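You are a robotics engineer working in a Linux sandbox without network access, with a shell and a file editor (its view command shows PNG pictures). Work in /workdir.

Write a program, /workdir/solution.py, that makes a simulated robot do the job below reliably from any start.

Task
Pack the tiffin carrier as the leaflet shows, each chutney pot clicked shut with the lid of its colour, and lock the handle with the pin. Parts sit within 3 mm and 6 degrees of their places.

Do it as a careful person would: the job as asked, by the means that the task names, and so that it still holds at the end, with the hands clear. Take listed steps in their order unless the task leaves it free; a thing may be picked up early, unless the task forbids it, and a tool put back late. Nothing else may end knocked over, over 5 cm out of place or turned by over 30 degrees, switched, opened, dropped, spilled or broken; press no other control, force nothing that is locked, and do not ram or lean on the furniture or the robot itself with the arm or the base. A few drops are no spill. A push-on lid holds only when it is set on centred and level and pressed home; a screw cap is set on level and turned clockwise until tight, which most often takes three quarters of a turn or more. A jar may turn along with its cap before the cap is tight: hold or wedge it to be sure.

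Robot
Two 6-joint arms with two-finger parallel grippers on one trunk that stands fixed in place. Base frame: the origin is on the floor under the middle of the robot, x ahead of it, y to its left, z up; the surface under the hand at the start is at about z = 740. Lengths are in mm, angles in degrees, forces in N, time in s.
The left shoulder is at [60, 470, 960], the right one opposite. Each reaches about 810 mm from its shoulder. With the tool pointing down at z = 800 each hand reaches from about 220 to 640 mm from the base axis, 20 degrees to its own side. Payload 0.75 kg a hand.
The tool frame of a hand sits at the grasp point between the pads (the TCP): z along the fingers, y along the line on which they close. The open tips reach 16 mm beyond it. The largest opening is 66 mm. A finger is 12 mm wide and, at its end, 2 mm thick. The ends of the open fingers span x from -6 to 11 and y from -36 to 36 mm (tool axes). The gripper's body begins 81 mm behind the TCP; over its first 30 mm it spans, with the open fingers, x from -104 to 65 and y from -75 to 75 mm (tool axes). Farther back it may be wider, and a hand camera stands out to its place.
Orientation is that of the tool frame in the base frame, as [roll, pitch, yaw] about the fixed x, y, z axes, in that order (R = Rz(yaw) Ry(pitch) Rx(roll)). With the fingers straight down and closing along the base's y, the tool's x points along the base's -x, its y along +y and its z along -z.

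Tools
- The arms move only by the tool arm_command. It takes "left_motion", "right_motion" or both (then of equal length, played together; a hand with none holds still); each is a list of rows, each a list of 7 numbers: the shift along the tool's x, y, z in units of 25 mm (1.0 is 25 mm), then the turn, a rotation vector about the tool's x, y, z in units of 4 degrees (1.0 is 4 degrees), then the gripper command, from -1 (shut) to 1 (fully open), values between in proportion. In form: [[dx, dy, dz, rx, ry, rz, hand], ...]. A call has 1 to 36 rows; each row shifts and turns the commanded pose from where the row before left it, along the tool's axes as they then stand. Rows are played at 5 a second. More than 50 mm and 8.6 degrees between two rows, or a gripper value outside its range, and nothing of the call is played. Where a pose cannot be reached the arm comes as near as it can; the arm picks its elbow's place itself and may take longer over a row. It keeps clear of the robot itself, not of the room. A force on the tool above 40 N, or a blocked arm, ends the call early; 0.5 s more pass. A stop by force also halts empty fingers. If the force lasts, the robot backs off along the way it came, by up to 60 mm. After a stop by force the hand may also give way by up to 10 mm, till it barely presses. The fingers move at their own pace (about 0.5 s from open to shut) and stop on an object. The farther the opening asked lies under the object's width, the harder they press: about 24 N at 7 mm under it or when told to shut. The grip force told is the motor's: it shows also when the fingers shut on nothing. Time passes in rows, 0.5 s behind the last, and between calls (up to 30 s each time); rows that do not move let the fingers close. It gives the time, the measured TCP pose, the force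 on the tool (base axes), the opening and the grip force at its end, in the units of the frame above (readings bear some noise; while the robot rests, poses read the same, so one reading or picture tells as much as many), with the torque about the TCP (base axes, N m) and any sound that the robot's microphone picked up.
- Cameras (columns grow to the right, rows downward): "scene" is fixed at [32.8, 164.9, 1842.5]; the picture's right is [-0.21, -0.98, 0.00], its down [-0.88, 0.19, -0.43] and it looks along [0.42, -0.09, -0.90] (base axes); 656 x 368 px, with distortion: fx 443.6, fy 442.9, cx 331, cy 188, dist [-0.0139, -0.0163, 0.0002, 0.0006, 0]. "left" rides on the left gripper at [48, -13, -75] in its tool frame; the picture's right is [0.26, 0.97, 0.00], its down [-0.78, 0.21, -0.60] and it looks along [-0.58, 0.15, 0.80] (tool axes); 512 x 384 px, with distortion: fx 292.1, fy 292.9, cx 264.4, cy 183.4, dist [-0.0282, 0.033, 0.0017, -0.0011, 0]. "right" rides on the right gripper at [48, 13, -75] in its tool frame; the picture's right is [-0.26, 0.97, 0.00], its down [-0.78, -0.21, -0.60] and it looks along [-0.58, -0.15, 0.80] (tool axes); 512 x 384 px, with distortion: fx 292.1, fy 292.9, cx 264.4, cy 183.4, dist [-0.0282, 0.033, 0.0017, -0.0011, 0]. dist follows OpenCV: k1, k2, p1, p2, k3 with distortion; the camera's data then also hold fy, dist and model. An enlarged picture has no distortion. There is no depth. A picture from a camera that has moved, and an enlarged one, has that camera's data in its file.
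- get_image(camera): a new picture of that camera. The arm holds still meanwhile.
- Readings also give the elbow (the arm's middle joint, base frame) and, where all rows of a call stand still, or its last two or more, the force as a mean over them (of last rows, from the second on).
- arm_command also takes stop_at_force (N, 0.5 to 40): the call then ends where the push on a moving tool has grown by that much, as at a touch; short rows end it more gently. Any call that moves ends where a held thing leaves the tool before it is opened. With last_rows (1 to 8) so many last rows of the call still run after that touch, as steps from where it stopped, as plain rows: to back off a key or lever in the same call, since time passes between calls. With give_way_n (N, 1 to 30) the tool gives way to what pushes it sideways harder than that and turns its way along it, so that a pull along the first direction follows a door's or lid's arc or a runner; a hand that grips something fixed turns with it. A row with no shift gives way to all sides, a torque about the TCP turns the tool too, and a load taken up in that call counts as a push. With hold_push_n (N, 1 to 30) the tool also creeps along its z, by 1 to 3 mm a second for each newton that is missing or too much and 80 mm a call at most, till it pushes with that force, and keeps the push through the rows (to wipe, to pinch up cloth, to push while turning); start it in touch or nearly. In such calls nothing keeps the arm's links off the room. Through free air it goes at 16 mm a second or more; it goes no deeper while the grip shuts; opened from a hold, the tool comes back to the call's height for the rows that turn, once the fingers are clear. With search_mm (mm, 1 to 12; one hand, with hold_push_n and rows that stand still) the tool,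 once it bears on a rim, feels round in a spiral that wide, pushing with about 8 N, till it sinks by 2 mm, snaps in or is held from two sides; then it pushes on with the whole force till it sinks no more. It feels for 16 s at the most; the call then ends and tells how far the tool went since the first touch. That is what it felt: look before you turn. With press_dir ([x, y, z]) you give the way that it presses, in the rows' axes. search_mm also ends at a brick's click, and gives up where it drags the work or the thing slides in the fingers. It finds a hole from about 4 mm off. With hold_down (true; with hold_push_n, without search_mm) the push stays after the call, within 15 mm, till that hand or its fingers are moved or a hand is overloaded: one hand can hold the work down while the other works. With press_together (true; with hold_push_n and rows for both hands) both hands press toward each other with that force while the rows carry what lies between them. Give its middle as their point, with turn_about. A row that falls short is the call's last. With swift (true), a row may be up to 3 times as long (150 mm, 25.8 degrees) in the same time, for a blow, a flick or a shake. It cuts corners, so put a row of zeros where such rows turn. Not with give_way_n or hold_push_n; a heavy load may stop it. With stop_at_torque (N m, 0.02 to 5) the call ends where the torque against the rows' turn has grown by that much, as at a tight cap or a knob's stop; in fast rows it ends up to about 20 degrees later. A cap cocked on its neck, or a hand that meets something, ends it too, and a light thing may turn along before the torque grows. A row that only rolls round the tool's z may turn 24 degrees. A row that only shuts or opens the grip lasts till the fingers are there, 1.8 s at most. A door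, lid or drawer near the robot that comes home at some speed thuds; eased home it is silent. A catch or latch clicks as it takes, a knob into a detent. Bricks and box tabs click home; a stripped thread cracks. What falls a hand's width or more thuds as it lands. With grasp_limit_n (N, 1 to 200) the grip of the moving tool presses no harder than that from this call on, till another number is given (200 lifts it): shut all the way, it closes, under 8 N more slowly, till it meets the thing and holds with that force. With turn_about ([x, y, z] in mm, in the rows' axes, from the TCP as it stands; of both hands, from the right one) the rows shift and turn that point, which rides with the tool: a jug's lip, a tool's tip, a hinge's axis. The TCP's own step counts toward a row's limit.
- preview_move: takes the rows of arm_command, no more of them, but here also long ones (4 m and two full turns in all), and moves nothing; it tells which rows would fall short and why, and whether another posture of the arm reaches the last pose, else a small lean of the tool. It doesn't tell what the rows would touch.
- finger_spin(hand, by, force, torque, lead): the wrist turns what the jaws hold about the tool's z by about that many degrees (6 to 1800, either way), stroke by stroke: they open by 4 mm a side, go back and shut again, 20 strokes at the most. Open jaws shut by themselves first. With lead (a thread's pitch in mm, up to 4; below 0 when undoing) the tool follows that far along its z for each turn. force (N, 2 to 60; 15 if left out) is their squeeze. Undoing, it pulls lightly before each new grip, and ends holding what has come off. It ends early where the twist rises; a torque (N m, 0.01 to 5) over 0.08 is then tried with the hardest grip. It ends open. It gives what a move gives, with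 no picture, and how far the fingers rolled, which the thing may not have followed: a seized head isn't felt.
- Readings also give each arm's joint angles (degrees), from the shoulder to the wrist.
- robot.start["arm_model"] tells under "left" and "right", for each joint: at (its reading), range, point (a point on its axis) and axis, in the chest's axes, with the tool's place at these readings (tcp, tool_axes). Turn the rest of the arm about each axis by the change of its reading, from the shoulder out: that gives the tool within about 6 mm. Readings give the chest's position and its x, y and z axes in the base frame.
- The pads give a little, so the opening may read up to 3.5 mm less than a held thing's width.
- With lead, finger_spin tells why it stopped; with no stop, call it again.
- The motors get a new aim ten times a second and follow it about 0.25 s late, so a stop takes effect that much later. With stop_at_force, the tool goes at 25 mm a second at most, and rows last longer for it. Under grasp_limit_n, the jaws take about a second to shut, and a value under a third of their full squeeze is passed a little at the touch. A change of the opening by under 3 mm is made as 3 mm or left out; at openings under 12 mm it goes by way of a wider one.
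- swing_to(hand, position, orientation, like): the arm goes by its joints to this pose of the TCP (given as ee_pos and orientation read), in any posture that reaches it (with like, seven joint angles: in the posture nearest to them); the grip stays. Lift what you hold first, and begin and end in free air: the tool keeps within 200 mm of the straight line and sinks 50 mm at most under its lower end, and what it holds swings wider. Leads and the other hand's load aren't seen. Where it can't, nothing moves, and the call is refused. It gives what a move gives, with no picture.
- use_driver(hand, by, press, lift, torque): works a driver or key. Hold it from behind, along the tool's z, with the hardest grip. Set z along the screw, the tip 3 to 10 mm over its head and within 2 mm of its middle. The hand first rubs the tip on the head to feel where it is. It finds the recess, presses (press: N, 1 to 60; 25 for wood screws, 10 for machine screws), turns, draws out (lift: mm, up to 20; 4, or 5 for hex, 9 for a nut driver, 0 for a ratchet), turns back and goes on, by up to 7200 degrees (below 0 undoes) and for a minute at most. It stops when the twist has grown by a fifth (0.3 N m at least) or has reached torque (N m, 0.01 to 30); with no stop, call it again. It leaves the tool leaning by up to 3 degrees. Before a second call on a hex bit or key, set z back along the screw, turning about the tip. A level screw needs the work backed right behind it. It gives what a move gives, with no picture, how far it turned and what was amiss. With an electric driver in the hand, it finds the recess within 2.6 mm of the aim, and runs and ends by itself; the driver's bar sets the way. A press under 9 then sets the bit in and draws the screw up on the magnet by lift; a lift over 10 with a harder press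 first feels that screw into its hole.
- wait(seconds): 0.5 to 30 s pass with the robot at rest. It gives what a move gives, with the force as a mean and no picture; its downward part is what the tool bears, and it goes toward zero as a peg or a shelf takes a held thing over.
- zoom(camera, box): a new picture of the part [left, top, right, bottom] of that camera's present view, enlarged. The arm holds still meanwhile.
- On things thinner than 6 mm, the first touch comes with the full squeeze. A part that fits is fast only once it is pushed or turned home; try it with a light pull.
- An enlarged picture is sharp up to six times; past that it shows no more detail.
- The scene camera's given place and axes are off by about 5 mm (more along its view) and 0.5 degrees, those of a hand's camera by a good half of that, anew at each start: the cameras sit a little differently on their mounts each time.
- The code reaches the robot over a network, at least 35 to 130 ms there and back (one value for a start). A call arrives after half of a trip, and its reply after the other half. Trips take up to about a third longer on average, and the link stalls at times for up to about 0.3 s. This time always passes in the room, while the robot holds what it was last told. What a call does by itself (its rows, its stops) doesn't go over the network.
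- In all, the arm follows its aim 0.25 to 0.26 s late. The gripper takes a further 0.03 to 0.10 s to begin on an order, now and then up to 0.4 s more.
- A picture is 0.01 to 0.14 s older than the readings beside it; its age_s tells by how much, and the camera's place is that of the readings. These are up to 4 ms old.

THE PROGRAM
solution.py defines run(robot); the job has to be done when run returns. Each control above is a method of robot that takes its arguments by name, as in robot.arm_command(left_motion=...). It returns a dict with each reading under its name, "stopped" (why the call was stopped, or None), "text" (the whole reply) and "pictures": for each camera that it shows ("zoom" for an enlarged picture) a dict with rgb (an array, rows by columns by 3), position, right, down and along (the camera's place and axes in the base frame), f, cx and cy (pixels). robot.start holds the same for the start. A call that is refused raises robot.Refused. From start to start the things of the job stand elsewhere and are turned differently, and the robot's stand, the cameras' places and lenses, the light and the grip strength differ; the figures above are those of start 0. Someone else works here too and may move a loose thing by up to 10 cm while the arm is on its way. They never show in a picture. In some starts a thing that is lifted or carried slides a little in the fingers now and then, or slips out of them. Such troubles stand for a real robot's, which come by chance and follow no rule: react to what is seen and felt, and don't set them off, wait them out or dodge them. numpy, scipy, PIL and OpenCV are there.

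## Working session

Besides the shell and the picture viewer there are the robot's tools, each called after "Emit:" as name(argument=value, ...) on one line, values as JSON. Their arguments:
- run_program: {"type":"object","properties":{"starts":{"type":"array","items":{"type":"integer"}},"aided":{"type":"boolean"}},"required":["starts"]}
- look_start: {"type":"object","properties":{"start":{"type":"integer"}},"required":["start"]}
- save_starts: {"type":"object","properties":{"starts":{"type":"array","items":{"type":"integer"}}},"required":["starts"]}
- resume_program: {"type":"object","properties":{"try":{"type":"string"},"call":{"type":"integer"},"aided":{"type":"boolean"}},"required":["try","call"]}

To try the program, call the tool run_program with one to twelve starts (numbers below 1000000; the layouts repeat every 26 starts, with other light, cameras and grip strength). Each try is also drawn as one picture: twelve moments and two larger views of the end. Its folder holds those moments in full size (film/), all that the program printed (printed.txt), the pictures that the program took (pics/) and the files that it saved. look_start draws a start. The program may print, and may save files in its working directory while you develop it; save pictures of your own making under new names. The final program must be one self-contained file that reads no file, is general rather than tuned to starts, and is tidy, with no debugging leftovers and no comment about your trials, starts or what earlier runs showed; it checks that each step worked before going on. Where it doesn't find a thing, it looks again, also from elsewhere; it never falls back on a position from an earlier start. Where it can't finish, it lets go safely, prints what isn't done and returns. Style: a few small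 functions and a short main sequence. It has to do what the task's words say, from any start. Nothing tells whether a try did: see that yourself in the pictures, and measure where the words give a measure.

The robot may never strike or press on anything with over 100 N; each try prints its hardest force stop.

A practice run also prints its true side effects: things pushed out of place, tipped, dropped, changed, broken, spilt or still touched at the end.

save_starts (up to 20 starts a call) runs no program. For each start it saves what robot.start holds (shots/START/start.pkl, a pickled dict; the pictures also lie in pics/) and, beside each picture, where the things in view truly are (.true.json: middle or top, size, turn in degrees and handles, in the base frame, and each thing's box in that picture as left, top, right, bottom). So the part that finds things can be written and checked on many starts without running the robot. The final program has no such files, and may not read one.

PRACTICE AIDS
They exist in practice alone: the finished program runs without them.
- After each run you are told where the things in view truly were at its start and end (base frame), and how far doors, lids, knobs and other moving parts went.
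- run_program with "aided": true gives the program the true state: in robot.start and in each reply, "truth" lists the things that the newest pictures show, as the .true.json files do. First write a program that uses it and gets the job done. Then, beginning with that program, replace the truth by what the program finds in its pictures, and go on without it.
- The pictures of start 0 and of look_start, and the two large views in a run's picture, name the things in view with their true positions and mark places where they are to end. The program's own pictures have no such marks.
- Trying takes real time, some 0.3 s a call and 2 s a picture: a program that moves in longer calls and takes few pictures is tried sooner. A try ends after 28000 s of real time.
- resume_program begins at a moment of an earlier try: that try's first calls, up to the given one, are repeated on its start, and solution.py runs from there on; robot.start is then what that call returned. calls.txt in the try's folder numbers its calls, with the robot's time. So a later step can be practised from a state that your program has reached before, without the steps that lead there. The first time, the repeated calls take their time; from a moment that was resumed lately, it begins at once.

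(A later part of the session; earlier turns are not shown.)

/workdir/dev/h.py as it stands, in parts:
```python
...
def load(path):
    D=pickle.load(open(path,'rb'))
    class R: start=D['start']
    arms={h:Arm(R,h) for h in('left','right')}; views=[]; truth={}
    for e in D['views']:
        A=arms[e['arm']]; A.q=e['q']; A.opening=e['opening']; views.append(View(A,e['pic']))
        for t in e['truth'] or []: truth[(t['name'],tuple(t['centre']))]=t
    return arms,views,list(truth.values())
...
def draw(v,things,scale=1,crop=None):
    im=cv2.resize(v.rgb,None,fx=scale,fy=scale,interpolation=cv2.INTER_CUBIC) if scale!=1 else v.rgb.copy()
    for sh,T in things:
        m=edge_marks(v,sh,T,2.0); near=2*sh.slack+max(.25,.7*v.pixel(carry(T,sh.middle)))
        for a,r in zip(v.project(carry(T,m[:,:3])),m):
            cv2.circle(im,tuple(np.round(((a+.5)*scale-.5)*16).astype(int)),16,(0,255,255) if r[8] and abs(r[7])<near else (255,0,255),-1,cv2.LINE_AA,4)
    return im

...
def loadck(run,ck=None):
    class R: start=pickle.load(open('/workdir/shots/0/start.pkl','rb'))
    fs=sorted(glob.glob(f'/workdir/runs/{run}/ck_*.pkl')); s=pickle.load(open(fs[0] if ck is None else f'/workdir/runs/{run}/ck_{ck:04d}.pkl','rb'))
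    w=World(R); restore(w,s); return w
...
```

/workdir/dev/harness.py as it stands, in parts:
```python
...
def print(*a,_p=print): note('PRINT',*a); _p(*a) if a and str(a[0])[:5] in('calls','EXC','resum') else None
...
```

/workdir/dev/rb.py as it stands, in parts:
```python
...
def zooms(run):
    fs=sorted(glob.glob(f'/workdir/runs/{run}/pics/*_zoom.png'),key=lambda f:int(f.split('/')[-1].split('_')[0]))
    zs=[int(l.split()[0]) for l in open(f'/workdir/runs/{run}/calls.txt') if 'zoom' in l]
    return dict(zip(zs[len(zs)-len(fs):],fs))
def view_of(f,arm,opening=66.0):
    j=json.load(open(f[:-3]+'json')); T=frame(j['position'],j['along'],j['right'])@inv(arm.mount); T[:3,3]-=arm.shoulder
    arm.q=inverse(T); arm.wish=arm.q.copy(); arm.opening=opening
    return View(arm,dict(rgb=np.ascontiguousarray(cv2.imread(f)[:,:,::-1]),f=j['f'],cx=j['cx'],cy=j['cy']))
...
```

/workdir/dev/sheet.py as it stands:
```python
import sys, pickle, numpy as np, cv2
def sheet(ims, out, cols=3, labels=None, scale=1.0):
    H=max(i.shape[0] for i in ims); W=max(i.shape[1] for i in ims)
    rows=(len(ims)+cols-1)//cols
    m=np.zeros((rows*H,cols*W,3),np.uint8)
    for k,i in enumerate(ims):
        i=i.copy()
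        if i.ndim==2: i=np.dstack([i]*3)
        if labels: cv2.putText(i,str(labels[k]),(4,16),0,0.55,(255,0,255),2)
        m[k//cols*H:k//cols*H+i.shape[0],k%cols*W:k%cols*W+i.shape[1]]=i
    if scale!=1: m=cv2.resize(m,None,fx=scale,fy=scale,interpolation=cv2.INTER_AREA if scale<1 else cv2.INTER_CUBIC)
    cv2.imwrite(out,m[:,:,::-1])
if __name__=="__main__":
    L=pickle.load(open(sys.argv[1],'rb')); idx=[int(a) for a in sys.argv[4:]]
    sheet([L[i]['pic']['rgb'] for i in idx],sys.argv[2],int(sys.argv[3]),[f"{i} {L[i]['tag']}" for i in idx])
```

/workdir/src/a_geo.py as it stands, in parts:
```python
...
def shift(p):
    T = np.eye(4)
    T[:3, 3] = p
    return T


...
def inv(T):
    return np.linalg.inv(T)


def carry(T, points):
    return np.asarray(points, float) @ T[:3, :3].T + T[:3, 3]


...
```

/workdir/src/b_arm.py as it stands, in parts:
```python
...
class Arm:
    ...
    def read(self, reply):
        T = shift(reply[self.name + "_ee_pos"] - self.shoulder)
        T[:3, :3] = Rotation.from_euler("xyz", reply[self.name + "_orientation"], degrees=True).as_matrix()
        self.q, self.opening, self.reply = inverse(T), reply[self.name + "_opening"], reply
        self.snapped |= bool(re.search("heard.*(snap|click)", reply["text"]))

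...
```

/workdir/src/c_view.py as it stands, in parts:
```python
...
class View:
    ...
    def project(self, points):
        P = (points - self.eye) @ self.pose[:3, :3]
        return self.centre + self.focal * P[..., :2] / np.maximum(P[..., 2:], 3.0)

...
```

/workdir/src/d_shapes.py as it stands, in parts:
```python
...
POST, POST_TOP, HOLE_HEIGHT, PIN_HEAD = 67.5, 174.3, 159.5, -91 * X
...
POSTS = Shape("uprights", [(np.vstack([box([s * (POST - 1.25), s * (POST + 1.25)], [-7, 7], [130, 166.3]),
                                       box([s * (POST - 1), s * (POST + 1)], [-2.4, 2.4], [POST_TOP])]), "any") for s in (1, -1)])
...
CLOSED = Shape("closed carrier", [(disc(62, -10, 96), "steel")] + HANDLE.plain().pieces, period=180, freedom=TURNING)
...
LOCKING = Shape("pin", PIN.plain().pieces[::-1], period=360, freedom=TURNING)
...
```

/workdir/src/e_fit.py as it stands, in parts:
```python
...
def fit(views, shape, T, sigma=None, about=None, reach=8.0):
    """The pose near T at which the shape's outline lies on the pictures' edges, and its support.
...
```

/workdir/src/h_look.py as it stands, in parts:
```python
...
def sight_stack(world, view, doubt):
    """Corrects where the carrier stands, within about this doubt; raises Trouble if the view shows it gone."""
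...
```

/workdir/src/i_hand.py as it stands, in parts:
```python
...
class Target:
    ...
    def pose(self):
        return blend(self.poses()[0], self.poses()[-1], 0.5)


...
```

```bash
cd /workdir; cat src/e_fit.py src/f_world.py; cat dev/sub.py; cat /tmp/mk6.sh; cat dev/mk.sh
```

```text
# ---------------------------------------------------------------- finding and fitting

def outline(view, points, T):
    """Points along a convex piece's outline in a view, with their pixels and outward normals."""
    uv = view.project(carry(T, points))
    k = cv2.convexHull(uv.astype(np.float32), returnPoints=False)[:, 0]
    k = np.r_[k, k[0]]
    sides = np.diff(uv[k], axis=0)
    run = np.r_[0, np.cumsum(np.linalg.norm(sides, axis=1))]
    n = int(np.clip(run[-1] / 4, 12, 100))
    at = (np.arange(n) + 0.5) * run[-1] / n
    P = np.column_stack([np.interp(at, run, points[k, axis]) for axis in range(3)])
    along = unit(sides[np.minimum(np.searchsorted(run, at, "right"), len(sides)) - 1])
    return P, view.project(carry(T, P)), np.column_stack([along[:, 1], -along[:, 0]])


def edge_profiles(view, points, cue, T, s, wide):
    """Across a convex piece's outline, at these offsets: how strong an edge is, and how like the piece's own."""
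    P, uv, normal = outline(view, points, T)
    at = lambda d: view.sample(uv[:, None] + normal[:, None] * (s + d)[:, None])
    (within, clear_within), (beyond, clear_beyond) = at(-wide), at(wide)
    if cue == "any":
        likely = np.linalg.norm(np.log(within + 20) - np.log(beyond + 20), axis=2) / 0.3
    else:
        likely = (likeness(within, cue) - likeness(beyond, cue)) / 0.7
    return P, uv, normal, np.linalg.norm(at(0.5)[0] - at(-0.5)[0], axis=2), likely * clear_within * clear_beyond


def ridge_profiles(view, points, width, T, s):
    """The same across a bright level strip of this width, such as the top of a steel rim."""
    ahead = unit(np.gradient(points, axis=0))
    uv, on, beside = (view.project(carry(T, points + d)) for d in (0, ahead, np.cross(Z, ahead) * width / 2))
    normal = unit(on - uv)[:, ::-1] * [1, -1]
    half = np.maximum(abs(np.sum((beside - uv) * normal, 1, keepdims=True)), 1.0)
    samples = [view.sample(uv[:, None] + normal[:, None] * (s + side * (half + d))[..., None]) for d in (-0.8, 0.8) for side in (1, -1)]
    white = np.log([np.minimum(colours[..., 1], colours[..., 2]) + 20 for colours, _ in samples])
    strength = np.sqrt(np.maximum(white[:2] - white[2:], 0).prod(0))
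    return points, uv, normal, strength, strength / 0.1 * samples[2][1] * samples[3][1]


def edge_marks(view, shape, T, reach, plain=True):
    """For each outline point in sight: the point, the edge's pixel, the normal, the edge's offset in mm
    and whether there is a likely edge within reach at all. Pieces without a colour cue count if plain."""
    mm = view.pixel(carry(T, shape.middle))
    far = max(reach / mm, 1.5)
    step = max(0.5, far / 24)
    s = np.arange(-round(far / step), round(far / step) + 1) * step
    marks = [np.zeros((0, 9))]
    for points, cue in [piece for piece in shape.pieces if plain or piece[1] != "any"]:
        if isinstance(cue, str):
            P, uv, normal, strength, likely = edge_profiles(view, points, cue, T, s, 1.5 if cue == "any" else max(2, 0.5 / mm))
        else:
            P, uv, normal, strength, likely = ridge_profiles(view, points, cue, T, s)
        likely = np.clip(likely, 0, 1)
        k = np.argmax((np.sqrt(strength) * likely * np.exp(-(s / far) ** 2))[:, 1:-1], 1) + 1
        rows = np.arange(len(k))
        low, peak, high = (strength[rows, k + d] for d in (-1, 0, 1))
        offset = s[k] + step * np.clip((low - high) / np.minimum(2 * (low - 2 * peak + high), -1e-3), -1, 1)
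        found = likely[rows, k] > 0.3
        marks.append(np.column_stack([P, uv + normal * offset[:, None], normal, offset * mm, found])[view.sample(uv)[1]])
    return np.vstack(marks)


def mark_misses(view, T, marks):
    """By how many pixels the outline at pose T misses these edge marks."""
    return np.sum((view.project(carry(T, marks[:, :3])) - marks[:, 3:5]) * marks[:, 5:7], axis=1)


def nudge(T, x, about):
    return about @ shift(x[:3]) @ turn(x[3:]) @ inv(about) @ T


def views_of(views, shape, T, most=8):
    """Those views that show this place best."""
    point = carry(T, shape.middle)
    seen = [view for view in views if view.sample(view.project(point[None]))[1][0]]
    return sorted(seen, key=lambda view: view.pixel(point) / unit(view.eye - point)[2] ** 2)[:most]


def support(views, shape, T):
    """The share of the outline in sight that has an edge right on it; 0 if too little is in sight."""
    hits = []
    for view in views:
        near = 2 * shape.slack + max(0.25, 0.7 * view.pixel(carry(T, shape.middle)))
        marks = edge_marks(view, shape, T, min(2.0, 2 * near), shape.cue == "any")
        hits += list(marks[:, 8] * (abs(marks[:, 7]) < near))
    return np.mean(hits) if len(hits) >= 15 else 0.0


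def fit(views, shape, T, sigma=None, about=None, reach=8.0):
    """The pose near T at which the shape's outline lies on the pictures' edges, and its support.

    sigma tells how free the pose is along and about the axes of the frame about (by default the part's own).
    """
    sigma = shape.freedom if sigma is None else np.array(sigma, float)
    about = T if about is None else about
    x = np.zeros(6)
    for reach in np.geomspace(reach, 1.0, 6) if views else ():
        now = nudge(T, x, about)
        seen = [(view, view.pixel(carry(now, shape.middle)), edge_marks(view, shape, now, reach, reach <= 2.2)) for view in views]
        seen = [(view, mm, marks[marks[:, 8] > 0]) for view, mm, marks in seen]

        def misses(x):
            moved = nudge(T, x, about)
            return np.concatenate([mark_misses(view, moved, marks) * mm / np.hypot(shape.slack, 0.4 * mm)
                                   for view, mm, marks in seen])

        x = solve(misses, x, sigma, [1.5 * reach] * 2, trust=0.3 * reach)
    return nudge(T, x, about), support(views, shape, nudge(T, x, about))


def plan_view(views, cue, xs, ys, z, steep=8, doubt=1e-3):
    """The mean likeness of each point of a level grid over the views, the steep ones counting most."""
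    grid = np.dstack([*np.meshgrid(xs, ys, indexing="ij"), np.full((len(xs), len(ys)), z)]).astype(np.float32)
    total, weight = np.zeros((2,) + grid.shape[:2], np.float32)
    for view in views:
        colours, clear = view.sample(view.project(grid))
        w = clear * unit(view.eye - grid)[..., 2] ** steep
        total += w * likeness(colours, cue)
        weight += w
    return total / np.maximum(weight, doubt)


def stencil(shape, yaw, step):
    """A filter that answers to the shape's outline from above: plus just inside it, minus just outside."""
    cue, half = shape.cue, int((np.linalg.norm(shape.corners[:, :2], axis=1).max() + 8) / step)
    cover = np.zeros((16 * half + 8,) * 2, np.uint8)
    for points, _ in shape.pieces:
        if abs(points[:, 2].mean() - shape.pieces[0][0][:, 2].mean()) < 15:
            flat = carry(turn(Z * yaw), points)[:, 1::-1] * 8 / step + 8 * half + 4
            cv2.fillConvexPoly(cover, cv2.convexHull(flat.astype(np.int32)), 255)
    cover = cv2.resize(cover.astype(np.float32), (2 * half + 1,) * 2, interpolation=cv2.INTER_AREA)
    kernel = cv2.GaussianBlur(cover, (0, 0), 1.0 / step) - cv2.GaussianBlur(cover, (0, 0), 4.0 / step)
    return 2 * kernel / abs(kernel).sum()


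def find(views, shape, low, high, count, z=None):
    """Up to count fitted poses of the shape between these corners of the table, each with its support."""
    step, z, fine, shape = 2.0, TABLE + ON_STAND.get(shape, shape.rest) if z is None else z, shape, shape.rough
    xs, ys = (np.arange(a - shape.size, b + shape.size, step) for a, b in zip(low, high))
    image = plan_view(views, shape.cue, xs, ys, z + shape.pieces[0][0][:, 2].mean())
    best, yaws = np.zeros((2,) + image.shape, np.float32)
    for yaw in np.arange(0, max(shape.period, 1), 150 / shape.size):
        answer = cv2.filter2D(image, -1, stencil(shape, yaw, step), borderType=cv2.BORDER_REPLICATE)
        yaws[answer > best], best = yaw, np.maximum(best, answer)
    found = []
    for _ in range(count):
        i, j = np.unravel_index(best.argmax(), best.shape)
        T = upright([xs[i], ys[j], z], yaws[i, j])
        for model in dict.fromkeys([shape, fine]):
            T, share = fit(views_of(views, shape, T), model, T, reach=6.0)
        found.append((T, share))
        cv2.circle(best, (int(j), int(i)), int(0.8 * shape.size / step), 0.0, -1)
    return sorted(found, key=lambda pair: -pair[1])


# ---------------------------------------------------------------- the table and what is on it

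SURVEY = [(-50, 25, 50, -10, 110, -100), (-10, 15, 95, -60, 90, -60), (-65, 10, 80, 10, 90, -50), (-65, 5, 90, 15, 85, -15),
          (-65, 10, 90, 50, 80, 50), (-65, 5, 105, 65, 45, 100), (-65, -5, 100, 35, 45, 115), (-55, 35, 55, 40, 95, 140),
          (-55, 35, 45, 50, 90, 135), (15, 25, 65, 15, 105, 130), (25, 0, 100, -5, 65, 100), (45, -20, 115, -15, 105, 65),
          (45, -10, 125, -55, 85, -20), (25, -10, 120, -60, 65, -30), (40, -5, 115, -60, 75, -80), (25, 25, 70, -55, 70, -110)]
PARK = (20, -35, 120, 0, 90, 0)
AREA = (220, -480), (800, 720)
LEAFLET_SLOPE = 1.75
PLATFORM = beads(10, box(span(130, 208, 13), span(-640, 640, 13), [826]))
KIT = [CARRIER, *TINS, LID, HANDLE, PIN, *[LADDOO] * 4, *[ROLL] * 3, *[POTS["green"]] * 2, POTS["red"], *[CAPS["green"]] * 2, CAPS["red"]]


class Thing:
    """A part of the kit. Its pose is None while it is not found."""

    def __init__(self, shape):
        self.shape, self.name, self.pose, self.home = shape, shape.name, None, None
        self.packed, self.troubles, self.corrections = shape is CARRIER, 0, 0

    def body(self):
        return carry_beads(self.pose, self.shape.body)


class World:
    """Both arms, the parts of the kit, and everything else as spheres to keep clear of."""

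    def __init__(self, robot):
        self.arms = self.packer, self.helper = Arm(robot, "left"), Arm(robot, "right")
        self.things = [Thing(shape) for shape in KIT]
        self.carrier, self.clutter, self.ground = self.things[0], PLATFORM, np.zeros((0, 3))
        self.swerves, self.lookalikes = itertools.cycle([0, 0, 5, 5, -5, -5]), {}

    def other(self, arm):
        return self.helper if arm is self.packer else self.packer

    def of(self, shape):
        return [thing for thing in self.things if thing.shape is shape]

    def obstacles(self, *but):
        return np.vstack([self.clutter] + [thing.body() for thing in self.things if thing not in but and thing.pose is not None])

    def taken(self):
        return [carry(thing.pose, thing.shape.middle) for thing in self.things if thing.pose is not None]

    def stack(self):
        """The carrier and all that lies in it."""
        held = [arm.load for arm in self.arms]
        return [thing for thing in self.things if thing.pose is not None and thing not in held and inside(self, thing.pose)]

    def top(self):
        """The uppermost of the carrier, the tins in it, their lid and, once it is in place, the handle."""
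        return [thing for thing in self.stack() if thing in self.things[:5] or (thing.shape is HANDLE and thing.packed)][-1]

    def move_stack(self, thing, pose):
        """Moves the carrier and all that lies in it, so that this one of them is at this pose."""
        change = pose @ inv(thing.pose)
        for other in self.stack():
            other.pose = change @ other.pose


def inside(world, pose, radius=70):
    return np.linalg.norm((pose - world.carrier.pose)[:2, 3]) < radius


def convincing(shape, share):
    return share > (0.55 if shape.cue in ("green", "red", "food", "warm") else 0.4)


def candidates(views, shape, count, taken, area=AREA, z=None):
    """Up to count convincing poses of the shape that are not where another thing is."""
    poses = []
    for T, share in find(views, shape, *area, 2 * count + 4, z):
        middle, knobs = carry(T, shape.middle), [piece for piece in shape.pieces if piece[1] == "black"]
        if knobs and support(views_of(views, shape, T), Shape("knob", knobs, slack=0.4), T) < 0.25:
            continue
        if convincing(shape, share) and all(np.linalg.norm((middle - other)[:2]) > 22 for other in taken):
            poses.append(T)
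            taken = taken + [middle]
    return poses[:count]


def turn_to_posts(views, T):
    """The pose of a carrier whose base is at T, turned so that its uprights match the pictures."""
    views = views_of(views, POSTS, T, 6)
    T = max((upright(T[:3, 3], yaw) for yaw in np.arange(0, 180, 1.0)), key=lambda T: support(views, POSTS, T))
    return fit(views, CARRIER, T, reach=2.0)[0]


def identify(world, views):
    """Gives every thing without a pose one from these views, if it can be found."""
    if world.carrier.pose is None:
        for T in candidates(views, BASE, 1, world.taken()):
            world.carrier.pose = turn_to_posts(views, T)
    tins = [(thing, inside) for thing, inside in zip(world.things[1:], INSIDES) if thing.pose is None]
    poses = candidates(views, ANY_TIN, len(tins), world.taken()) if tins else []
    fits = [[fit(views_of(views, TIN, T), thing.shape, T, reach=4.0)[0] for T in poses] for thing, _ in tins]
    match = [support(views_of(views, TIN, T), inside, T) for (_, inside), row in zip(tins, fits) for T in row]
    for i, j in zip(*linear_sum_assignment(-np.reshape(match, (len(tins), len(poses))))):
        tins[i][0].pose = fits[i][j]
    for shape in dict.fromkeys(KIT[4:]):
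        missing = [thing for thing in world.of(shape) if thing.pose is None]
        taken = world.taken() + world.lookalikes.get(shape.cue, [])
        for thing, T in zip(missing, candidates(views, shape, len(missing), taken) if missing else []):
            thing.pose = T


def find_fallen(views, shape):
    """The pose of the handle or the pin, which may have dropped off its stand or toppled, or None."""
    options = []
    for lie in FALLEN[shape]:
        lying = shape.mapped(lie, period=360, freedom=(8, 8, 6, 8, 5, 8))
        options += [T @ lie for T in candidates(views, lying, 3, [])]
    merits = [min(support(views_of(views, shape, T), Shape("piece", [piece], slack=0.3), T) for piece in shape.pieces) for T in options]
    return options[np.argmax(merits)] if max(merits, default=0) > 0.5 else None


def refine(world, views, pairs):
    """Fits the calibration and all poses together to the features and the outlines, with the table level."""
    things = [thing for thing in world.things if thing.pose is not None]
    flat = [thing.shape in (CARRIER, LID, *TINS) for thing in things]
    sigma = np.array([thing.shape.freedom for thing in things])
    sigma[flat, 2] = 0.4
    for _ in range(2):
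        seen = [[(view, marks[marks[:, 8] > 0]) for view in views_of(views, thing.shape, thing.pose, 12)
                 for marks in [edge_marks(view, thing.shape, thing.pose, 2.0)]] for thing in things]
        for thing in itertools.compress(things, flat):
            thing.pose[2, 3] = TABLE
        poses = lambda x: [nudge(thing.pose, d, thing.pose) for thing, d in zip(things, x.reshape(-1, 6))]

        def misses(x):
            return np.concatenate([epipolar_misses(views, pairs)] + [
                mark_misses(view, T, marks) * 0.25 / (thing.shape.slack + 0.2)
                for thing, T, sights in zip(things, poses(x), seen) for view, marks in sights])

        for thing, T in zip(things, poses(calibrate(world.arms, views, misses, [2.0, 0.7, 0.5], sigma.ravel()))):
            thing.pose = T


def map_clutter(world, views):
    """Maps the bare table and what is not of the kit: how high it is, and where it has the colour of a part."""
    xs, ys = (np.arange(a - 80, b + 80, 6.0) for a, b in zip(*AREA))
    for view, thing in itertools.product(views, world.things):
        if thing.pose is not None:
            view.cover(carry(thing.pose, thing.shape.hull), 3.0)
    covered = plan_view(views, "steel", xs, ys, TABLE + 4) > 0.7
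    paper = ndimage.binary_closing(covered & (plan_view(views, "paper", xs, ys, TABLE, 3) > 0.25), np.ones((5, 3)))
    paper = ndimage.binary_opening(paper & (xs > world.carrier.pose[0, 3])[:, None], np.ones((15, 5)))
    depth = np.cumsum(np.cumsum(paper, 0) > 0, 0) * 6.0
    heights = np.maximum(covered * 8.0, np.where(depth < 190, np.minimum(depth * LEAFLET_SLOPE, 280), 0))
    for z in range(50, 120, 10):
        tall = ndimage.binary_opening(plan_view(views, "vivid", xs, ys, TABLE + z, 1, 2.0) > 0.6, np.ones((3, 3)))
        heights[tall & (heights < z)] = z
    zs = np.arange(4, 280, 8.0)
    full = heights[..., None] > zs
    skin = full & ~ndimage.binary_erosion(full, border_value=1)
    skin[..., 0] &= ~ndimage.binary_erosion(full[..., 0], iterations=2, border_value=1)
    stands = [carry_beads(upright([*thing.pose[:2, 3], TABLE], yaw_of(thing.pose)), STAND)
              for thing in world.of(HANDLE) + world.of(PIN) if thing.pose is not None]
    world.clutter = np.vstack([beads(4, box(xs, ys, TABLE + zs)[skin.ravel()]), *stands, PLATFORM])
    world.clutter[world.clutter[:, 2] > TABLE + 25, 3] = 9
    table = ndimage.binary_erosion(np.mean(plan_view(views, "warm", xs, ys, TABLE) > 0.3, axis=1) > 0.15, iterations=2)
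    bare = (heights == 0) & table[:, None] & (ys > AREA[0][1]) & (ys < AREA[1][1])
    world.ground = box(xs, ys, [TABLE])[ndimage.binary_erosion(bare, iterations=4).ravel()]
    for cue in {"green", "red", "food"} - {thing.shape.cue for thing in world.things if thing.pose is None}:
        blots = ndimage.binary_opening(plan_view(views, cue, xs, ys, TABLE + 10) > 0.5, np.ones((2, 2)))
        points = box(xs, ys, [TABLE + 10])[blots.ravel()]
        world.lookalikes[cue] = list(points[cKDTree(world.taken()).query(points)[0] > 50])
def sub(path,*pairs):
    p='/workdir/src/'+path; s=open(p).read()
    for a,b in pairs:
        assert s.count(a)==1,(s.count(a),a); s=s.replace(a,b)
    open(p,'w').write(s)
def span_(path,start,end,new):
    p='/workdir/src/'+path; s=open(p).read(); a=s.index(start); b=s.index(end,a+1) if end else len(s)
    open(p,'w').write(s[:a]+new+s[b:])
cd /workdir; python3 - <<'P'
s=open('dev/e1.py').read().split('def experiment')[0]; open('tmp/e1_head.py','w').write(s)
P
dev/mk.sh tmp/e1_head.py dev/e6.py
#!/bin/bash
cd /workdir; cat src/[a-y]_*.py dev/harness.py "$@" > solution.py; python3 -m py_compile solution.py
```

```bash
cd /workdir; ls runs | tail -20; ls runs/035_start166 | head -20; grep -n -i "pin\|CAUGHT" runs/035_start166/notes.txt | cut -c1-220 | tail -30; cat dev/harness.py | head -120
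```

```text
033_start135
033_start136
033_start137
033_start138
034_start13
034_start14
034_start15
034_start16
034_start17
034_start18
034_start19
034_start20
034_start21
034_start22
035_start164
035_start166
035_start171
035_start172
035_start174
035_start178
calls.txt
ck_0069.pkl
ck_0082.pkl
ck_0105.pkl
ck_0120.pkl
ck_0160.pkl
ck_0192.pkl
ck_0214.pkl
ck_0227.pkl
ck_0269.pkl
ck_0282.pkl
ck_0299.pkl
ck_0316.pkl
ck_0417.pkl
film
film.png
log.pkl
notes.txt
pics
printed.txt
183:[299] PLAN pin right 0.58 l25 t0 d0 [330.5 249.2 763.2] -> [498.4 223.8 899.2]
187:[307]   fit#111 pin hand 0.87 [-0.1 -0.6  0. ] [-0.   0.  -0.4]
188:[310]   fit#112 pin hand 0.91 [-0.2  0.3  0.3] [-0.  0.  0.]
190:[315]   fit#113 pin hand 0.84 [-0.4  0.8 -0.3] [0.6 0.5 0.1]
191:[316] checkpoint holding pin t 824.30
192:[318]   fit#114 pin hand 0.58 [ 0.1  0.1 -0.2] [0.  0.3 0.1]
200:[329]   CAUGHT False [[-0.1, -0.2, 0.4], [0.1, 0.0, 4.4], [-0.8, 0.4, -0.3]] tilt -59.66
201:[351]   CAUGHT True [[-0.3, 0.7, -0.1], [0.9, -1.0, 12.9], [1.0, -2.5, -0.0]] tilt -59.14
202:[351]   thread_pin True yaw 92.39 [[-0.9, 0.4, 0.8], [-0.6, -0.2, 0.5], [-2.0, -0.2, 1.2], [-0.3, 0.0, -0.2], [-1.1, 0.2, 0.5], [-1.1, 0.2, -0.1], [0.7, 0.3, -0.1], [-1.0, -0.9, 12.9], [-2.5, -0.9, -0.0]]
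206:[358]   fit#122 pin  0.87 [-1.4  3.2  0.2] [ 0.  -0.1  1.3]
207:[358]   fit#123 pin  0.91 [-0.5 -0.  -0.2] [0.  0.  0.3]
208:[358] SEEN pin [ 3.3  1.7 -0. ] [0.  0.  1.6] 0.87 misfit 1.32 in carrier [3.3 1.7] []
212:[361] SLIDE pin [3.3 1.7 0. ]
219:[388]   fit#129 pin  1.00 [-0.   3.5 -0.3] [-0.  -0.2  0. ]
220:[388]   fit#130 pin  1.00 [ 0.1 -0.  -0.3] [ 0.   0.  -0.1]
221:[388] SEEN pin [ 3.4 -0.2 -0.6] [ 0.   0.  -0.1] 1.00 misfit 1.32 in carrier [ 3.4 -0.2] []
225:[391] SLIDE pin [ 3.4 -0.2  0. ]
232:[416]   fit#136 pin  1.00 [-0.3 -0.9 -0.6] [ 0.  -0.7  0.9]
233:[416]   fit#137 pin  0.96 [-0.5 -0.3 -0.3] [0.  0.  0.4]
234:[416] SEEN pin [-1.1  0.9 -0.9] [0.  0.  1.4] 1.00 misfit 0.47 in carrier [-1.1  0.9] []
235:[417] checkpoint pin t 1204.50

# ================================================================ DEV
import pickle, time, os
np.set_printoptions(suppress=True, precision=1, linewidth=200)
LOG=dict(fits=[],moves=[],notes=[])
class Count:
    def __init__(s,r): s.r=r; s.n=0; s.start=r.start; s.Refused=r.Refused; s.last=r.start
    def __getattr__(s,k):
        f=getattr(s.r,k)
        def g(**kw):
            s.n+=1; out=f(**kw)
            if 'time_s' in out and 'left_ee_pos' in out: s.last=out
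            for l in out['text'].split('\n'):
                if any(a in l.lower() for a in ('heard',)): note('  SOUND',l[:150],[k for k in out if 'sound' in k])
            return out
        return g
def note(*a):
    t=' '.join(f'{x:.2f}' if isinstance(x,float) else str(x) for x in a); LOG['notes'].append(f'[{ROBOT.n+BASE_CALL}] '+t)
def state(w):
    k=lambda t: None if t is None else w.things.index(t)
    return dict(tints=[a.tint for a in w.arms],cal=[a.calibration for a in w.arms],things=[(t.pose,t.packed) for t in w.things],clutter=w.clutter,ground=w.ground,homes=[t.home for t in w.things],
      arms=[dict(wish=a.wish,command=a.command,bias=a.bias,jaws=a.jaws,hold=a.hold,way=a.way,plan=None if a.plan is None else dict(source=a.plan.source,way=a.plan.way,grip=a.plan.grip.__dict__),load=k(a.load)) for a in w.arms])
def restore(w,s):
    for a,c,d in zip(w.arms,s['cal'],s['arms']):
        a.calibration=c; a.__dict__.update(d); a.load=None if d['load'] is None else w.things[d['load']]
        if d['plan']: a.plan=Plan.__new__(Plan); a.plan.__dict__.update(d['plan']); a.plan.arm=a; a.plan.grip=Grip.__new__(Grip); a.plan.grip.__dict__.update(d['plan']['grip'])
    for t,(p,k) in zip(w.things,s['things']): t.pose,t.packed=p,k
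    w.clutter,w.ground=s['clutter'],s['ground']
    for a,t in zip(w.arms,s.get('tints',[])): a.tint=t
    for t,h in zip(w.things,s.get('homes',[])): t.home=h
def checkpoint(w,tag):
    s=state(w); s['tag']=tag; s['call']=ROBOT.n+BASE_CALL; s['key']=key(ROBOT.last)
    pickle.dump(s,open(f'ck_{ROBOT.n+BASE_CALL:04d}.pkl','wb')); note('checkpoint',tag,'t',ROBOT.last.get('time_s'))
def key(r): return np.r_[r['left_ee_pos'],r['right_ee_pos'],r['time_s']] if 'left_ee_pos' in r else np.zeros(7)
def resumed(w):
    global BASE_CALL
    if ROBOT.start['time_s']<1: return None
    import glob
    best=min(((np.abs(s['key']-key(ROBOT.start)).sum(),f) for f in sorted(glob.glob('/workdir/runs/*/ck_*.pkl'))[-1500:] for s in [pickle.load(open(f,'rb'))]),key=lambda p:p[0])
    s=pickle.load(open(best[1],'rb')); restore(w,s); BASE_CALL=s['call']; print('resumed',s['tag'],round(best[0],1)); return s['tag']
BASE_CALL=0; WATCH=[False]
def packview(w):
    if not hasattr(w,'jpg'): w.jpg=cv2.imencode('.jpg',w.rgb,[cv2.IMWRITE_JPEG_QUALITY,96,cv2.IMWRITE_JPEG_SAMPLING_FACTOR,cv2.IMWRITE_JPEG_SAMPLING_FACTOR_444])[1]
    return {k:v for k,v in w.__dict__.items() if k not in('arm','smooth','clear','rgb')}|dict(tint=w.arm.tint.copy(),clear=cv2.imencode('.png',np.uint8(w.clear>0.5))[1],side=w.arm.side,tool=w.arm.tool(w.q))
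_look=Arm.look
def look(self,*a):
    v=_look(self,*a); packview(v); return v
Arm.look=look
_fit=fit
def fit(views,shape,T,sigma=None,about=None,reach=8.0):
    out=_fit(views,shape,T,sigma,about,reach)
    if WATCH[0] and len(views)<=3 and sigma is not None:
        LOG['fits'].append(dict(n=ROBOT.n+BASE_CALL,views=[packview(w) for w in views],name=shape.name,pieces=shape.pieces,slack=shape.slack,T0=T,T=out[0],share=out[1],sigma=sigma,about=about))
        A=T if about is None else about; d=inv(A)@out[0]@inv(T)@A
        note(f'  fit#{len(LOG["fits"])-1}',shape.name,'hand' if about is not None else '',out[1],(out[0]-T)[:3,3] if about is None else d[:3,3],twist(d))
    return out
_follow=Arm.follow
def follow(self,path,dither=0.0,**o):
    try: _follow(self,path,dither,**o)
    finally: LOG['moves'].append(dict(n=ROBOT.n+BASE_CALL,side=self.side,wish=self.wish,q=self.q,cmd=self.command,bias=self.bias,rows=len(path),dither=float(np.max(dither)),miss=self.miss(),load=self.load.name if self.load else None,force=self.reply[self.name+'_contact_force'],torque=self.reply[self.name+'_wrist_torque']))
Arm.follow=follow
_jaws=Arm.set_jaws
def set_jaws(self,opening,force=200.0):
    m=self.miss(); _jaws(self,opening,force); note('  jaws',float(opening),'->',float(self.opening),'F',float(self.reply[self.name+'_finger_force']),'miss',m,self.miss())
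Arm.set_jaws=set_jaws
def truth_of(name):
    return [t for t in (ROBOT.last.get('truth') or []) if name.replace('-',' ').split()[0] in t['name']]
def dump():
    pickle.dump(LOG,open('log.pkl','wb')); open('notes.txt','w').write('\n'.join(LOG['notes'])+'\n')
def print(*a,_p=print): note('PRINT',*a); _p(*a) if a and str(a[0])[:5] in('calls','EXC','resum') else None
def run(robot):
    global ROBOT
    ROBOT=Count(robot); w=World(ROBOT); t=time.time()
    try: experiment(w,resumed(w))
    except Exception as e:
        import traceback; print('EXC',e if isinstance(e,Trouble) else traceback.format_exc()[-500:])
    finally: dump(); print(f'calls {ROBOT.n} real {time.time()-t:.0f} cpu {time.process_time():.0f}')
```

```bash
cd /workdir; cat dev/e6.py; cat dev/t113.py; cat dev/rb.py | head -80
```

```text
_caught=caught
def caught(arm):
    T=arm.tool(); n=len(LOG['moves']); k=_caught(arm)
    note('  CAUGHT',k,[m['miss'].round(1).tolist() for m in LOG['moves'][n-1:]],'tilt',np.degrees(np.arcsin(T[2,1]))); return k
_sight_posts=sight_posts
def sight_posts(w,view,shape,sigma,starts):
    _sight_posts(w,view,shape,sigma,starts)
    for a in w.arms:
        if shape is HOLES and a.load and not LOG.get('free'):
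            LOG['free']=1; note('FREE AIR'); caught(a)
def experiment(w,tag):
    if not tag: survey(w); checkpoint(w,'survey')
    WATCH[0]=True
    for shape,tg in leaflet(w):
        if shape in (*TINS,LID,HANDLE,PIN) and not w.of(shape)[0].packed:
            pack(w,shape,tg); w.packer.resync(); checkpoint(w,shape.name); dump()
    for a in w.arms: park(w,a)
    note('DONE',ROBOT.last.get('time_s'))
exec(open('/workdir/dev/rb.py').read().split('\nif __name__')[0])
np.set_printoptions(precision=1)
ims=[];lab=[]
look=Shape("pin",PIN.plain().pieces[::-1],period=360,freedom=TURNING)
for st,d,n in ((13,(0,0,2),None),(14,(-8,6,-2),1045),(17,(0,0,0),None),(19,(-3,-1,-2),None),(20,(0,0,0),None),(21,(-1,0,0),None),(18,(0,0,-1),1145),(16,(2,-3,2),1192)):
    run=f'034_start{st}'; w=rebuild(run); Zs=zooms(run); a=w.packer if st==16 else w.helper
    closed(w,upright(w.carrier.pose[:3,3]+[*d[:2],0],yaw_of(w.carrier.pose)+d[2])); v=view_of(Zs[n or list(Zs)[-1]],a)
    for doubt in (6,2,3): sight_stack(w,v,doubt)
    goal=w.carrier.pose@shift(Z*HOLE_HEIGHT); pose,share=fit([v],look,goal,[4,4,3,3,3,3],reach=7.0)
    off=inv(goal)@pose; print(st,'pin',round(share,2),off[:3,3],twist(off),'head',carry(off,PIN_HEAD),'n',len(edge_marks(v,look,pose,1.0,False)),'eye',carry(inv(goal),v.eye))
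    p3,s3=fit([v],look,goal,[4,1.5,1,0,0.7,0.7],reach=7.0); off=inv(goal)@p3; print('     tight',round(s3,2),off[:3,3],twist(off))
    askew = [upright(-POST * X, swing) @ shift((POST - out) * X) for out in range(0, 61, 12) for swing in range(-8, 9, 4)]
    p2,s2=max((fit([v],look,goal@T,[4,4,3,3,3,3],reach=7.0) for T in askew),key=lambda p:p[1]); off=inv(goal)@p2; print('     askew',round(s2,2),off[:3,3],twist(off))
    u=v.project(goal[:3,3][None])[0]; im=draw(v,[(look,p3)],2.5); x,y=(u*2.5).astype(int); im=np.pad(im,((400,400),(400,400),(0,0))); ims.append(im[y+400-230:y+400+230,x+400-330:x+400+330]); lab.append(str(st))
sheet(ims,'/workdir/tmp/a.png',3,lab)
# rebuilds the survey of a run from its saved pictures; cached in runs/X/rb.pkl
exec(open('/workdir/dev/h.py').read())
def zooms(run):
    fs=sorted(glob.glob(f'/workdir/runs/{run}/pics/*_zoom.png'),key=lambda f:int(f.split('/')[-1].split('_')[0]))
    zs=[int(l.split()[0]) for l in open(f'/workdir/runs/{run}/calls.txt') if 'zoom' in l]
    return dict(zip(zs[len(zs)-len(fs):],fs))
def view_of(f,arm,opening=66.0):
    j=json.load(open(f[:-3]+'json')); T=frame(j['position'],j['along'],j['right'])@inv(arm.mount); T[:3,3]-=arm.shoulder
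    arm.q=inverse(T); arm.wish=arm.q.copy(); arm.opening=opening
    return View(arm,dict(rgb=np.ascontiguousarray(cv2.imread(f)[:,:,::-1]),f=j['f'],cx=j['cx'],cy=j['cy']))
def rebuild(run):
    class R: start=pickle.load(open('/workdir/shots/0/start.pkl','rb'))
    w=World(R); p=f'/workdir/runs/{run}/rb.pkl'
    if not os.path.exists(p):
        V=[view_of(f,w.arms[k//16]) for k,f in enumerate(list(zooms(run).values())[:32])]
        for a in w.arms: balance_colours(a,[v for v in V if v.arm is a])
        pairs=match_features(V); calibrate(w.arms,V,lambda _:epipolar_misses(V,pairs),[24,16,12,8,6,4,3,2,1.5,1,.7,.5,.5])
        identify(w,V); refine(w,V,pairs); identify(w,V); map_clutter(w,V)
        pickle.dump(state(w)|dict(tints=[a.tint for a in w.arms]),open(p,'wb'))
    s=pickle.load(open(p,'rb')); restore(w,s)
    for a,t in zip(w.arms,s['tints']): a.tint=t
    return w
def closed(w,C=None):
    if C is not None: w.carrier.pose=C
    for th,z in zip(w.things[1:6],(6,48,90,132,151)): th.pose=w.carrier.pose@shift(Z*z); th.packed=True
    for th in w.things[7:]: th.pose=None
    return w
def lay(st): return layout(st) if st<13 else rebuild(f'034_start{st}')
if __name__=='__main__':
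    for r in sys.argv[1:]:
        w=rebuild(r); print(r,w.carrier.pose[:2,3],yaw_of(w.carrier.pose),[t.name for t in w.things if t.pose is None])
```

```bash
cd /workdir; ls runs/035_start166/pics | tail -8; cat runs/035_start166/printed.txt | tail -5; for s in 164 166 171 172 178; do echo == $s; grep "SEEN pin\|CAUGHT True\|SLIDE pin" runs/035_start$s/notes.txt | cut -c1-200; done; sed -n 1,80p dev/h.py
```

```text
443_zoom.json
443_zoom.png
448_zoom.json
448_zoom.png
454_zoom.json
454_zoom.png
470_zoom.json
470_zoom.png
calls 418 real 1174 cpu 48
== 164
[324]   CAUGHT True [[1.2, 1.9, 0.2], [3.1, 1.8, 13.4], [1.5, -0.4, 0.4]] tilt -64.07
[331] SEEN pin [-2.1  0.1 -1.4] [ 0.  0. -0.] 1.00 misfit 0.80 in carrier [-2.1  0.1] []
== 166
[351]   CAUGHT True [[-0.3, 0.7, -0.1], [0.9, -1.0, 12.9], [1.0, -2.5, -0.0]] tilt -59.14
[358] SEEN pin [ 3.3  1.7 -0. ] [0.  0.  1.6] 0.87 misfit 1.32 in carrier [3.3 1.7] []
[361] SLIDE pin [3.3 1.7 0. ]
[388] SEEN pin [ 3.4 -0.2 -0.6] [ 0.   0.  -0.1] 1.00 misfit 1.32 in carrier [ 3.4 -0.2] []
[391] SLIDE pin [ 3.4 -0.2  0. ]
[416] SEEN pin [-1.1  0.9 -0.9] [0.  0.  1.4] 1.00 misfit 0.47 in carrier [-1.1  0.9] []
== 171
[275]   CAUGHT True [[-0.4, -0.3, -0.0], [0.5, 0.6, 5.0], [0.2, -1.0, 0.5]] tilt -45.63
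[390]   CAUGHT True [[-0.2, 0.1, 2.3], [1.9, 0.4, 11.1], [1.6, -2.6, -0.4]] tilt -45.52
[396] SEEN pin [ 5.1 -0.2 -1.2] [ 0.  0. -2.] 0.88 misfit 1.95 in carrier [ 5.1 -0.2] []
[399] SLIDE pin [ 5.1 -0.2  0. ]
[425] SLIDE pin [4.7 0.2 0. ]
[449] SEEN pin [ 1.4 -0.9 -1.6] [ 0.   0.  -1.1] 0.96 misfit 0.59 in carrier [ 1.4 -0.9] []
== 172
[308]   CAUGHT True [[0.6, 1.0, -0.8], [1.7, 0.9, 13.4], [0.6, 0.7, -0.1]] tilt -60.26
[314] SEEN pin [ 0.4 -0.3 -1.7] [ 0.   0.  -0.1] 0.88 misfit 0.16 in carrier [ 0.4 -0.3] []
== 178
[489]   CAUGHT True [[0.4, 0.5, 1.9], [1.3, 2.3, 11.0], [0.8, 0.2, -1.9]] tilt -64.38
[496] SEEN pin [-1.3 -0.3 -1.5] [ 0.   0.  -0.4] 0.96 misfit 0.52 in carrier [-1.3 -0.3] []
# development helpers
import sys,pickle,time,glob,os; sys.path.insert(0,'/workdir/dev')
for _f in sorted(glob.glob('/workdir/src/[a-y]_*.py')): exec(compile(open(_f).read(),_f,'exec'))
from sheet import sheet
np.set_printoptions(suppress=True,precision=2,linewidth=220)
def load(path):
    D=pickle.load(open(path,'rb'))
    class R: start=D['start']
    arms={h:Arm(R,h) for h in('left','right')}; views=[]; truth={}
    for e in D['views']:
        A=arms[e['arm']]; A.q=e['q']; A.opening=e['opening']; views.append(View(A,e['pic']))
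        for t in e['truth'] or []: truth[(t['name'],tuple(t['centre']))]=t
    return arms,views,list(truth.values())
def ortho(v,T,w,h,s,grid=10,img=None):
    Xg,Yg=np.meshgrid(np.arange(-w*s,w*s)/s,-np.arange(-h*s,h*s)/s); uv=v.project(carry(T,np.dstack([Xg,Yg,0*Xg]))).astype(np.float32)
    im=cv2.remap(v.rgb if img is None else img,uv[...,0],uv[...,1],cv2.INTER_CUBIC)
    return gridded(im,w,h,s,grid) if grid else im
def gridded(im,w,h,s,grid):
    im=np.ascontiguousarray(im.astype(np.uint8)); ov=im.copy()
    for k in range(-int(w//grid),int(w//grid)+1):
        x=int(round((k*grid+w)*s)); cv2.line(ov,(x,0),(x,im.shape[0]),(0,255,255) if k else (255,0,0)); cv2.putText(im,str(k*grid),(x+1,im.shape[0]-4),0,0.35,(255,255,0))
    for k in range(-int(h//grid),int(h//grid)+1):
        y=int(round((h-k*grid)*s)); cv2.line(ov,(0,y),(im.shape[1],y),(0,255,255) if k else (255,0,0)); cv2.putText(im,str(k*grid),(1,y-2),0,0.35,(255,255,0))
    return cv2.addWeighted(im,0.7,ov,0.3,0)
def loadc(st,run='012'):
    arms,V,truth=load(f'/workdir/runs/{run}_start{st}/survey.pkl'); c,P=pickle.load(open(f'/workdir/runs/{run}_start{st}/cal.pkl','rb'))
    for a,x in zip(arms.values(),c): a.calibration=x
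    for v in V: v.place()
    return arms,V,truth,P

def draw(v,things,scale=1,crop=None):
    im=cv2.resize(v.rgb,None,fx=scale,fy=scale,interpolation=cv2.INTER_CUBIC) if scale!=1 else v.rgb.copy()
    for sh,T in things:
        m=edge_marks(v,sh,T,2.0); near=2*sh.slack+max(.25,.7*v.pixel(carry(T,sh.middle)))
        for a,r in zip(v.project(carry(T,m[:,:3])),m):
            cv2.circle(im,tuple(np.round(((a+.5)*scale-.5)*16).astype(int)),16,(0,255,255) if r[8] and abs(r[7])<near else (255,0,255),-1,cv2.LINE_AA,4)
    return im

def loadw(st,run='012'):
    D=pickle.load(open(f'/workdir/runs/{run}_start{st}/survey.pkl','rb'))
    class R: start=D['start']
    w=World(R); restore(w,pickle.load(open(f'/workdir/runs/{run}_start{st}/world.pkl','rb'))); return w
def state(w): return dict(cal=[a.calibration for a in w.arms],things=[(t.pose,t.packed) for t in w.things],clutter=w.clutter,ground=w.ground)
def restore(w,s):
    for a,c in zip(w.arms,s['cal']): a.calibration=c
    for t,(p,k) in zip(w.things,s["things"]): t.pose,t.packed=p,k or t.shape is CARRIER
    w.clutter,w.ground=s['clutter'],s['ground']
def topmap(w,s=0.5):
    im=np.full((int(760*s),int(1440*s),3),255,np.uint8); px=lambda p:(int((800-p[1])*s),int((920-p[0])*s))
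    for p in w.ground: cv2.circle(im,px(p),1,(240,220,190),-1)
    O=w.obstacles()
    for p in O[np.argsort(O[:,2])]:
        c=cv2.applyColorMap(np.uint8([[np.clip((p[2]+p[3]-740)*1.3,0,255)]]),cv2.COLORMAP_JET)[0,0][::-1].tolist()
        cv2.circle(im,px(p),max(1,int(p[3]*s)),c,-1)
    return im
def use(name): exec(open(f'/workdir/dev/{name}.py').read().split('\nif __name__')[0],globals())
def loadck(run,ck=None):
    class R: start=pickle.load(open('/workdir/shots/0/start.pkl','rb'))
    fs=sorted(glob.glob(f'/workdir/runs/{run}/ck_*.pkl')); s=pickle.load(open(fs[0] if ck is None else f'/workdir/runs/{run}/ck_{ck:04d}.pkl','rb'))
    w=World(R); restore(w,s); return w
def layout(st):
    return loadck({3:'022_start3',6:'022_start6',7:'022_start7',9:'022_start9',12:'022_start12'}[st]) if st in(3,6,7,9,12) else loadw(st) if st<13 else loadck(sorted(glob.glob(f'/workdir/runs/*_start{st}'))[0].split('/')[-1])
import json
def resurvey(run):
    """world with the checkpoint's calibration and the survey's views rebuilt from the saved pictures"""
    w=loadck(run); V=[]
    for k,f in enumerate(sorted(glob.glob(f'/workdir/runs/{run}/pics/*_zoom.png'))[:32]):
        j=json.load(open(f[:-3]+'json')); arm=w.arms[k//16]
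        C=frame(j['position'],j['along'],j['right']); T=C@inv(arm.mount); T[:3,3]-=arm.shoulder
        arm.q=inverse(T); arm.opening=66.0; V.append(View(arm,dict(rgb=np.ascontiguousarray(cv2.imread(f)[:,:,::-1]),f=j['f'],cx=j['cx'],cy=j['cy'])))
    return w,V
def views_at(run,w,a,b):
    M=pickle.load(open(f'/workdir/runs/{run}/log.pkl','rb'))['moves']
    fs=sorted(glob.glob(f'/workdir/runs/{run}/pics/*_zoom.png'),key=lambda f:int(f.split('/')[-1].split('_')[0]))
    zs=[int(l.split()[0]) for l in open(f'/workdir/runs/{run}/calls.txt') if 'zoom' in l]; V=[]
    for f,z in zip(fs,zs[len(zs)-len(fs):]):
        if a<=z<=b:
            m=[m for m in M if m['n']<z][-1]; arm=w.arms[m['side']<0]; arm.q=m['q']; arm.opening=66.; j=json.load(open(f[:-3]+'json'))
            V.append(View(arm,dict(rgb=np.ascontiguousarray(cv2.imread(f)[:,:,::-1]),f=j['f'],cx=j['cx'],cy=j['cy'])))
    return V
```

```bash
cd /workdir; cat > dev/t116.py <<'P'
exec(open('/workdir/dev/rb.py').read().split('\nif __name__')[0])
np.set_printoptions(precision=1)
ims=[];lab=[]
for st,n in ((164,331),(166,358),(166,388),(166,416),(171,396),(171,449),(172,314),(178,496)):
    run=f'035_start{st}'; fs=sorted(glob.glob(f'/workdir/runs/{run}/ck_*.pkl')); s=pickle.load(open(fs[-1],'rb'))
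    w=loadck(run,s['call'])
    for a,t in zip(w.arms,s['tints']): a.tint=t
    F=[f for f in pickle.load(open(f'/workdir/runs/{run}/log.pkl','rb'))['fits'] if f['n']==n]
    a=w.arms[F[0]['views'][0]['side']<0]; v=view_of(zooms(run)[n],a)
    for d in (3,2): sight_stack(w,v,d)
    goal=w.carrier.pose@shift(Z*HOLE_HEIGHT); pose,share=fit([v],LOCKING,goal,[4,4,3,3,3,3],reach=7.0)
    print(st,n,a.name,'eye',carry(inv(goal),v.eye),'pin',round(share,2),(inv(goal)@pose)[:3,3],'handle',(inv(w.carrier.pose)@w.things[5].pose)[:3,3],'lid',(inv(w.carrier.pose)@w.things[4].pose)[:3,3])
    u=v.project(carry(goal,[[-20,0,0]]))[0]; k=3; im=draw(v,[(LOCKING,pose),(POSTS,w.carrier.pose),(CLOSED,w.things[5].pose)],k); x,y=(u*k).astype(int); im=np.pad(im,((400,400),(400,400),(0,0))); ims.append(im[y+400-330:y+400+330,x+400-380:x+400+380]); lab.append(f'{st} {n}')
sheet(ims[:4],'/workdir/tmp/a.png',2,lab[:4]); sheet(ims[4:],'/workdir/tmp/b.png',2,lab[4:])
P
python3 dev/t116.py
```

```text
164 331 right eye [-153.8   19.5  212. ] pin 1.0 [-1.7  0.3 -1.1] handle [  0.5   0.9 151. ] lid [ -0.6  -1.3 132. ]
166 358 right eye [-150.7   32.5  225.6] pin 0.79 [3.4 1.1 0.1] handle [  0.    0.9 151. ] lid [ -1.7  -0.3 132. ]
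166 388 right eye [-155.2   24.   215.1] pin 0.96 [ 3.7 -0.1 -0.3] handle [  0.    0.9 151. ] lid [ -1.7  -0.3 132. ]
166 416 right eye [-154.3   28.   227.7] pin 0.91 [-0.   0.9 -0.4] handle [  0.    0.9 151. ] lid [ -1.7  -0.3 132. ]
171 396 right eye [-135.3  101.7  201.4] pin 0.88 [ 6.  -0.3 -1.1] handle [ -0.4   0.1 151. ] lid [ -0.5  -1.8 132. ]
171 449 right eye [-132.1   86.8  211. ] pin 1.0 [ 1.7 -0.7 -0.9] handle [ -0.4   0.1 151. ] lid [ -0.5  -1.8 132. ]
172 314 right eye [-127.    94.1  204.1] pin 0.88 [ 1.1 -0.1 -1.1] handle [  0.3   0.7 151. ] lid [  0.5  -1.5 132. ]
178 496 right eye [-163.    75.4  205.4] pin 0.96 [-1.4 -0.2 -1.1] handle [ -0.3   1.  151. ] lid [ -0.4  -0.3 132. ]
```

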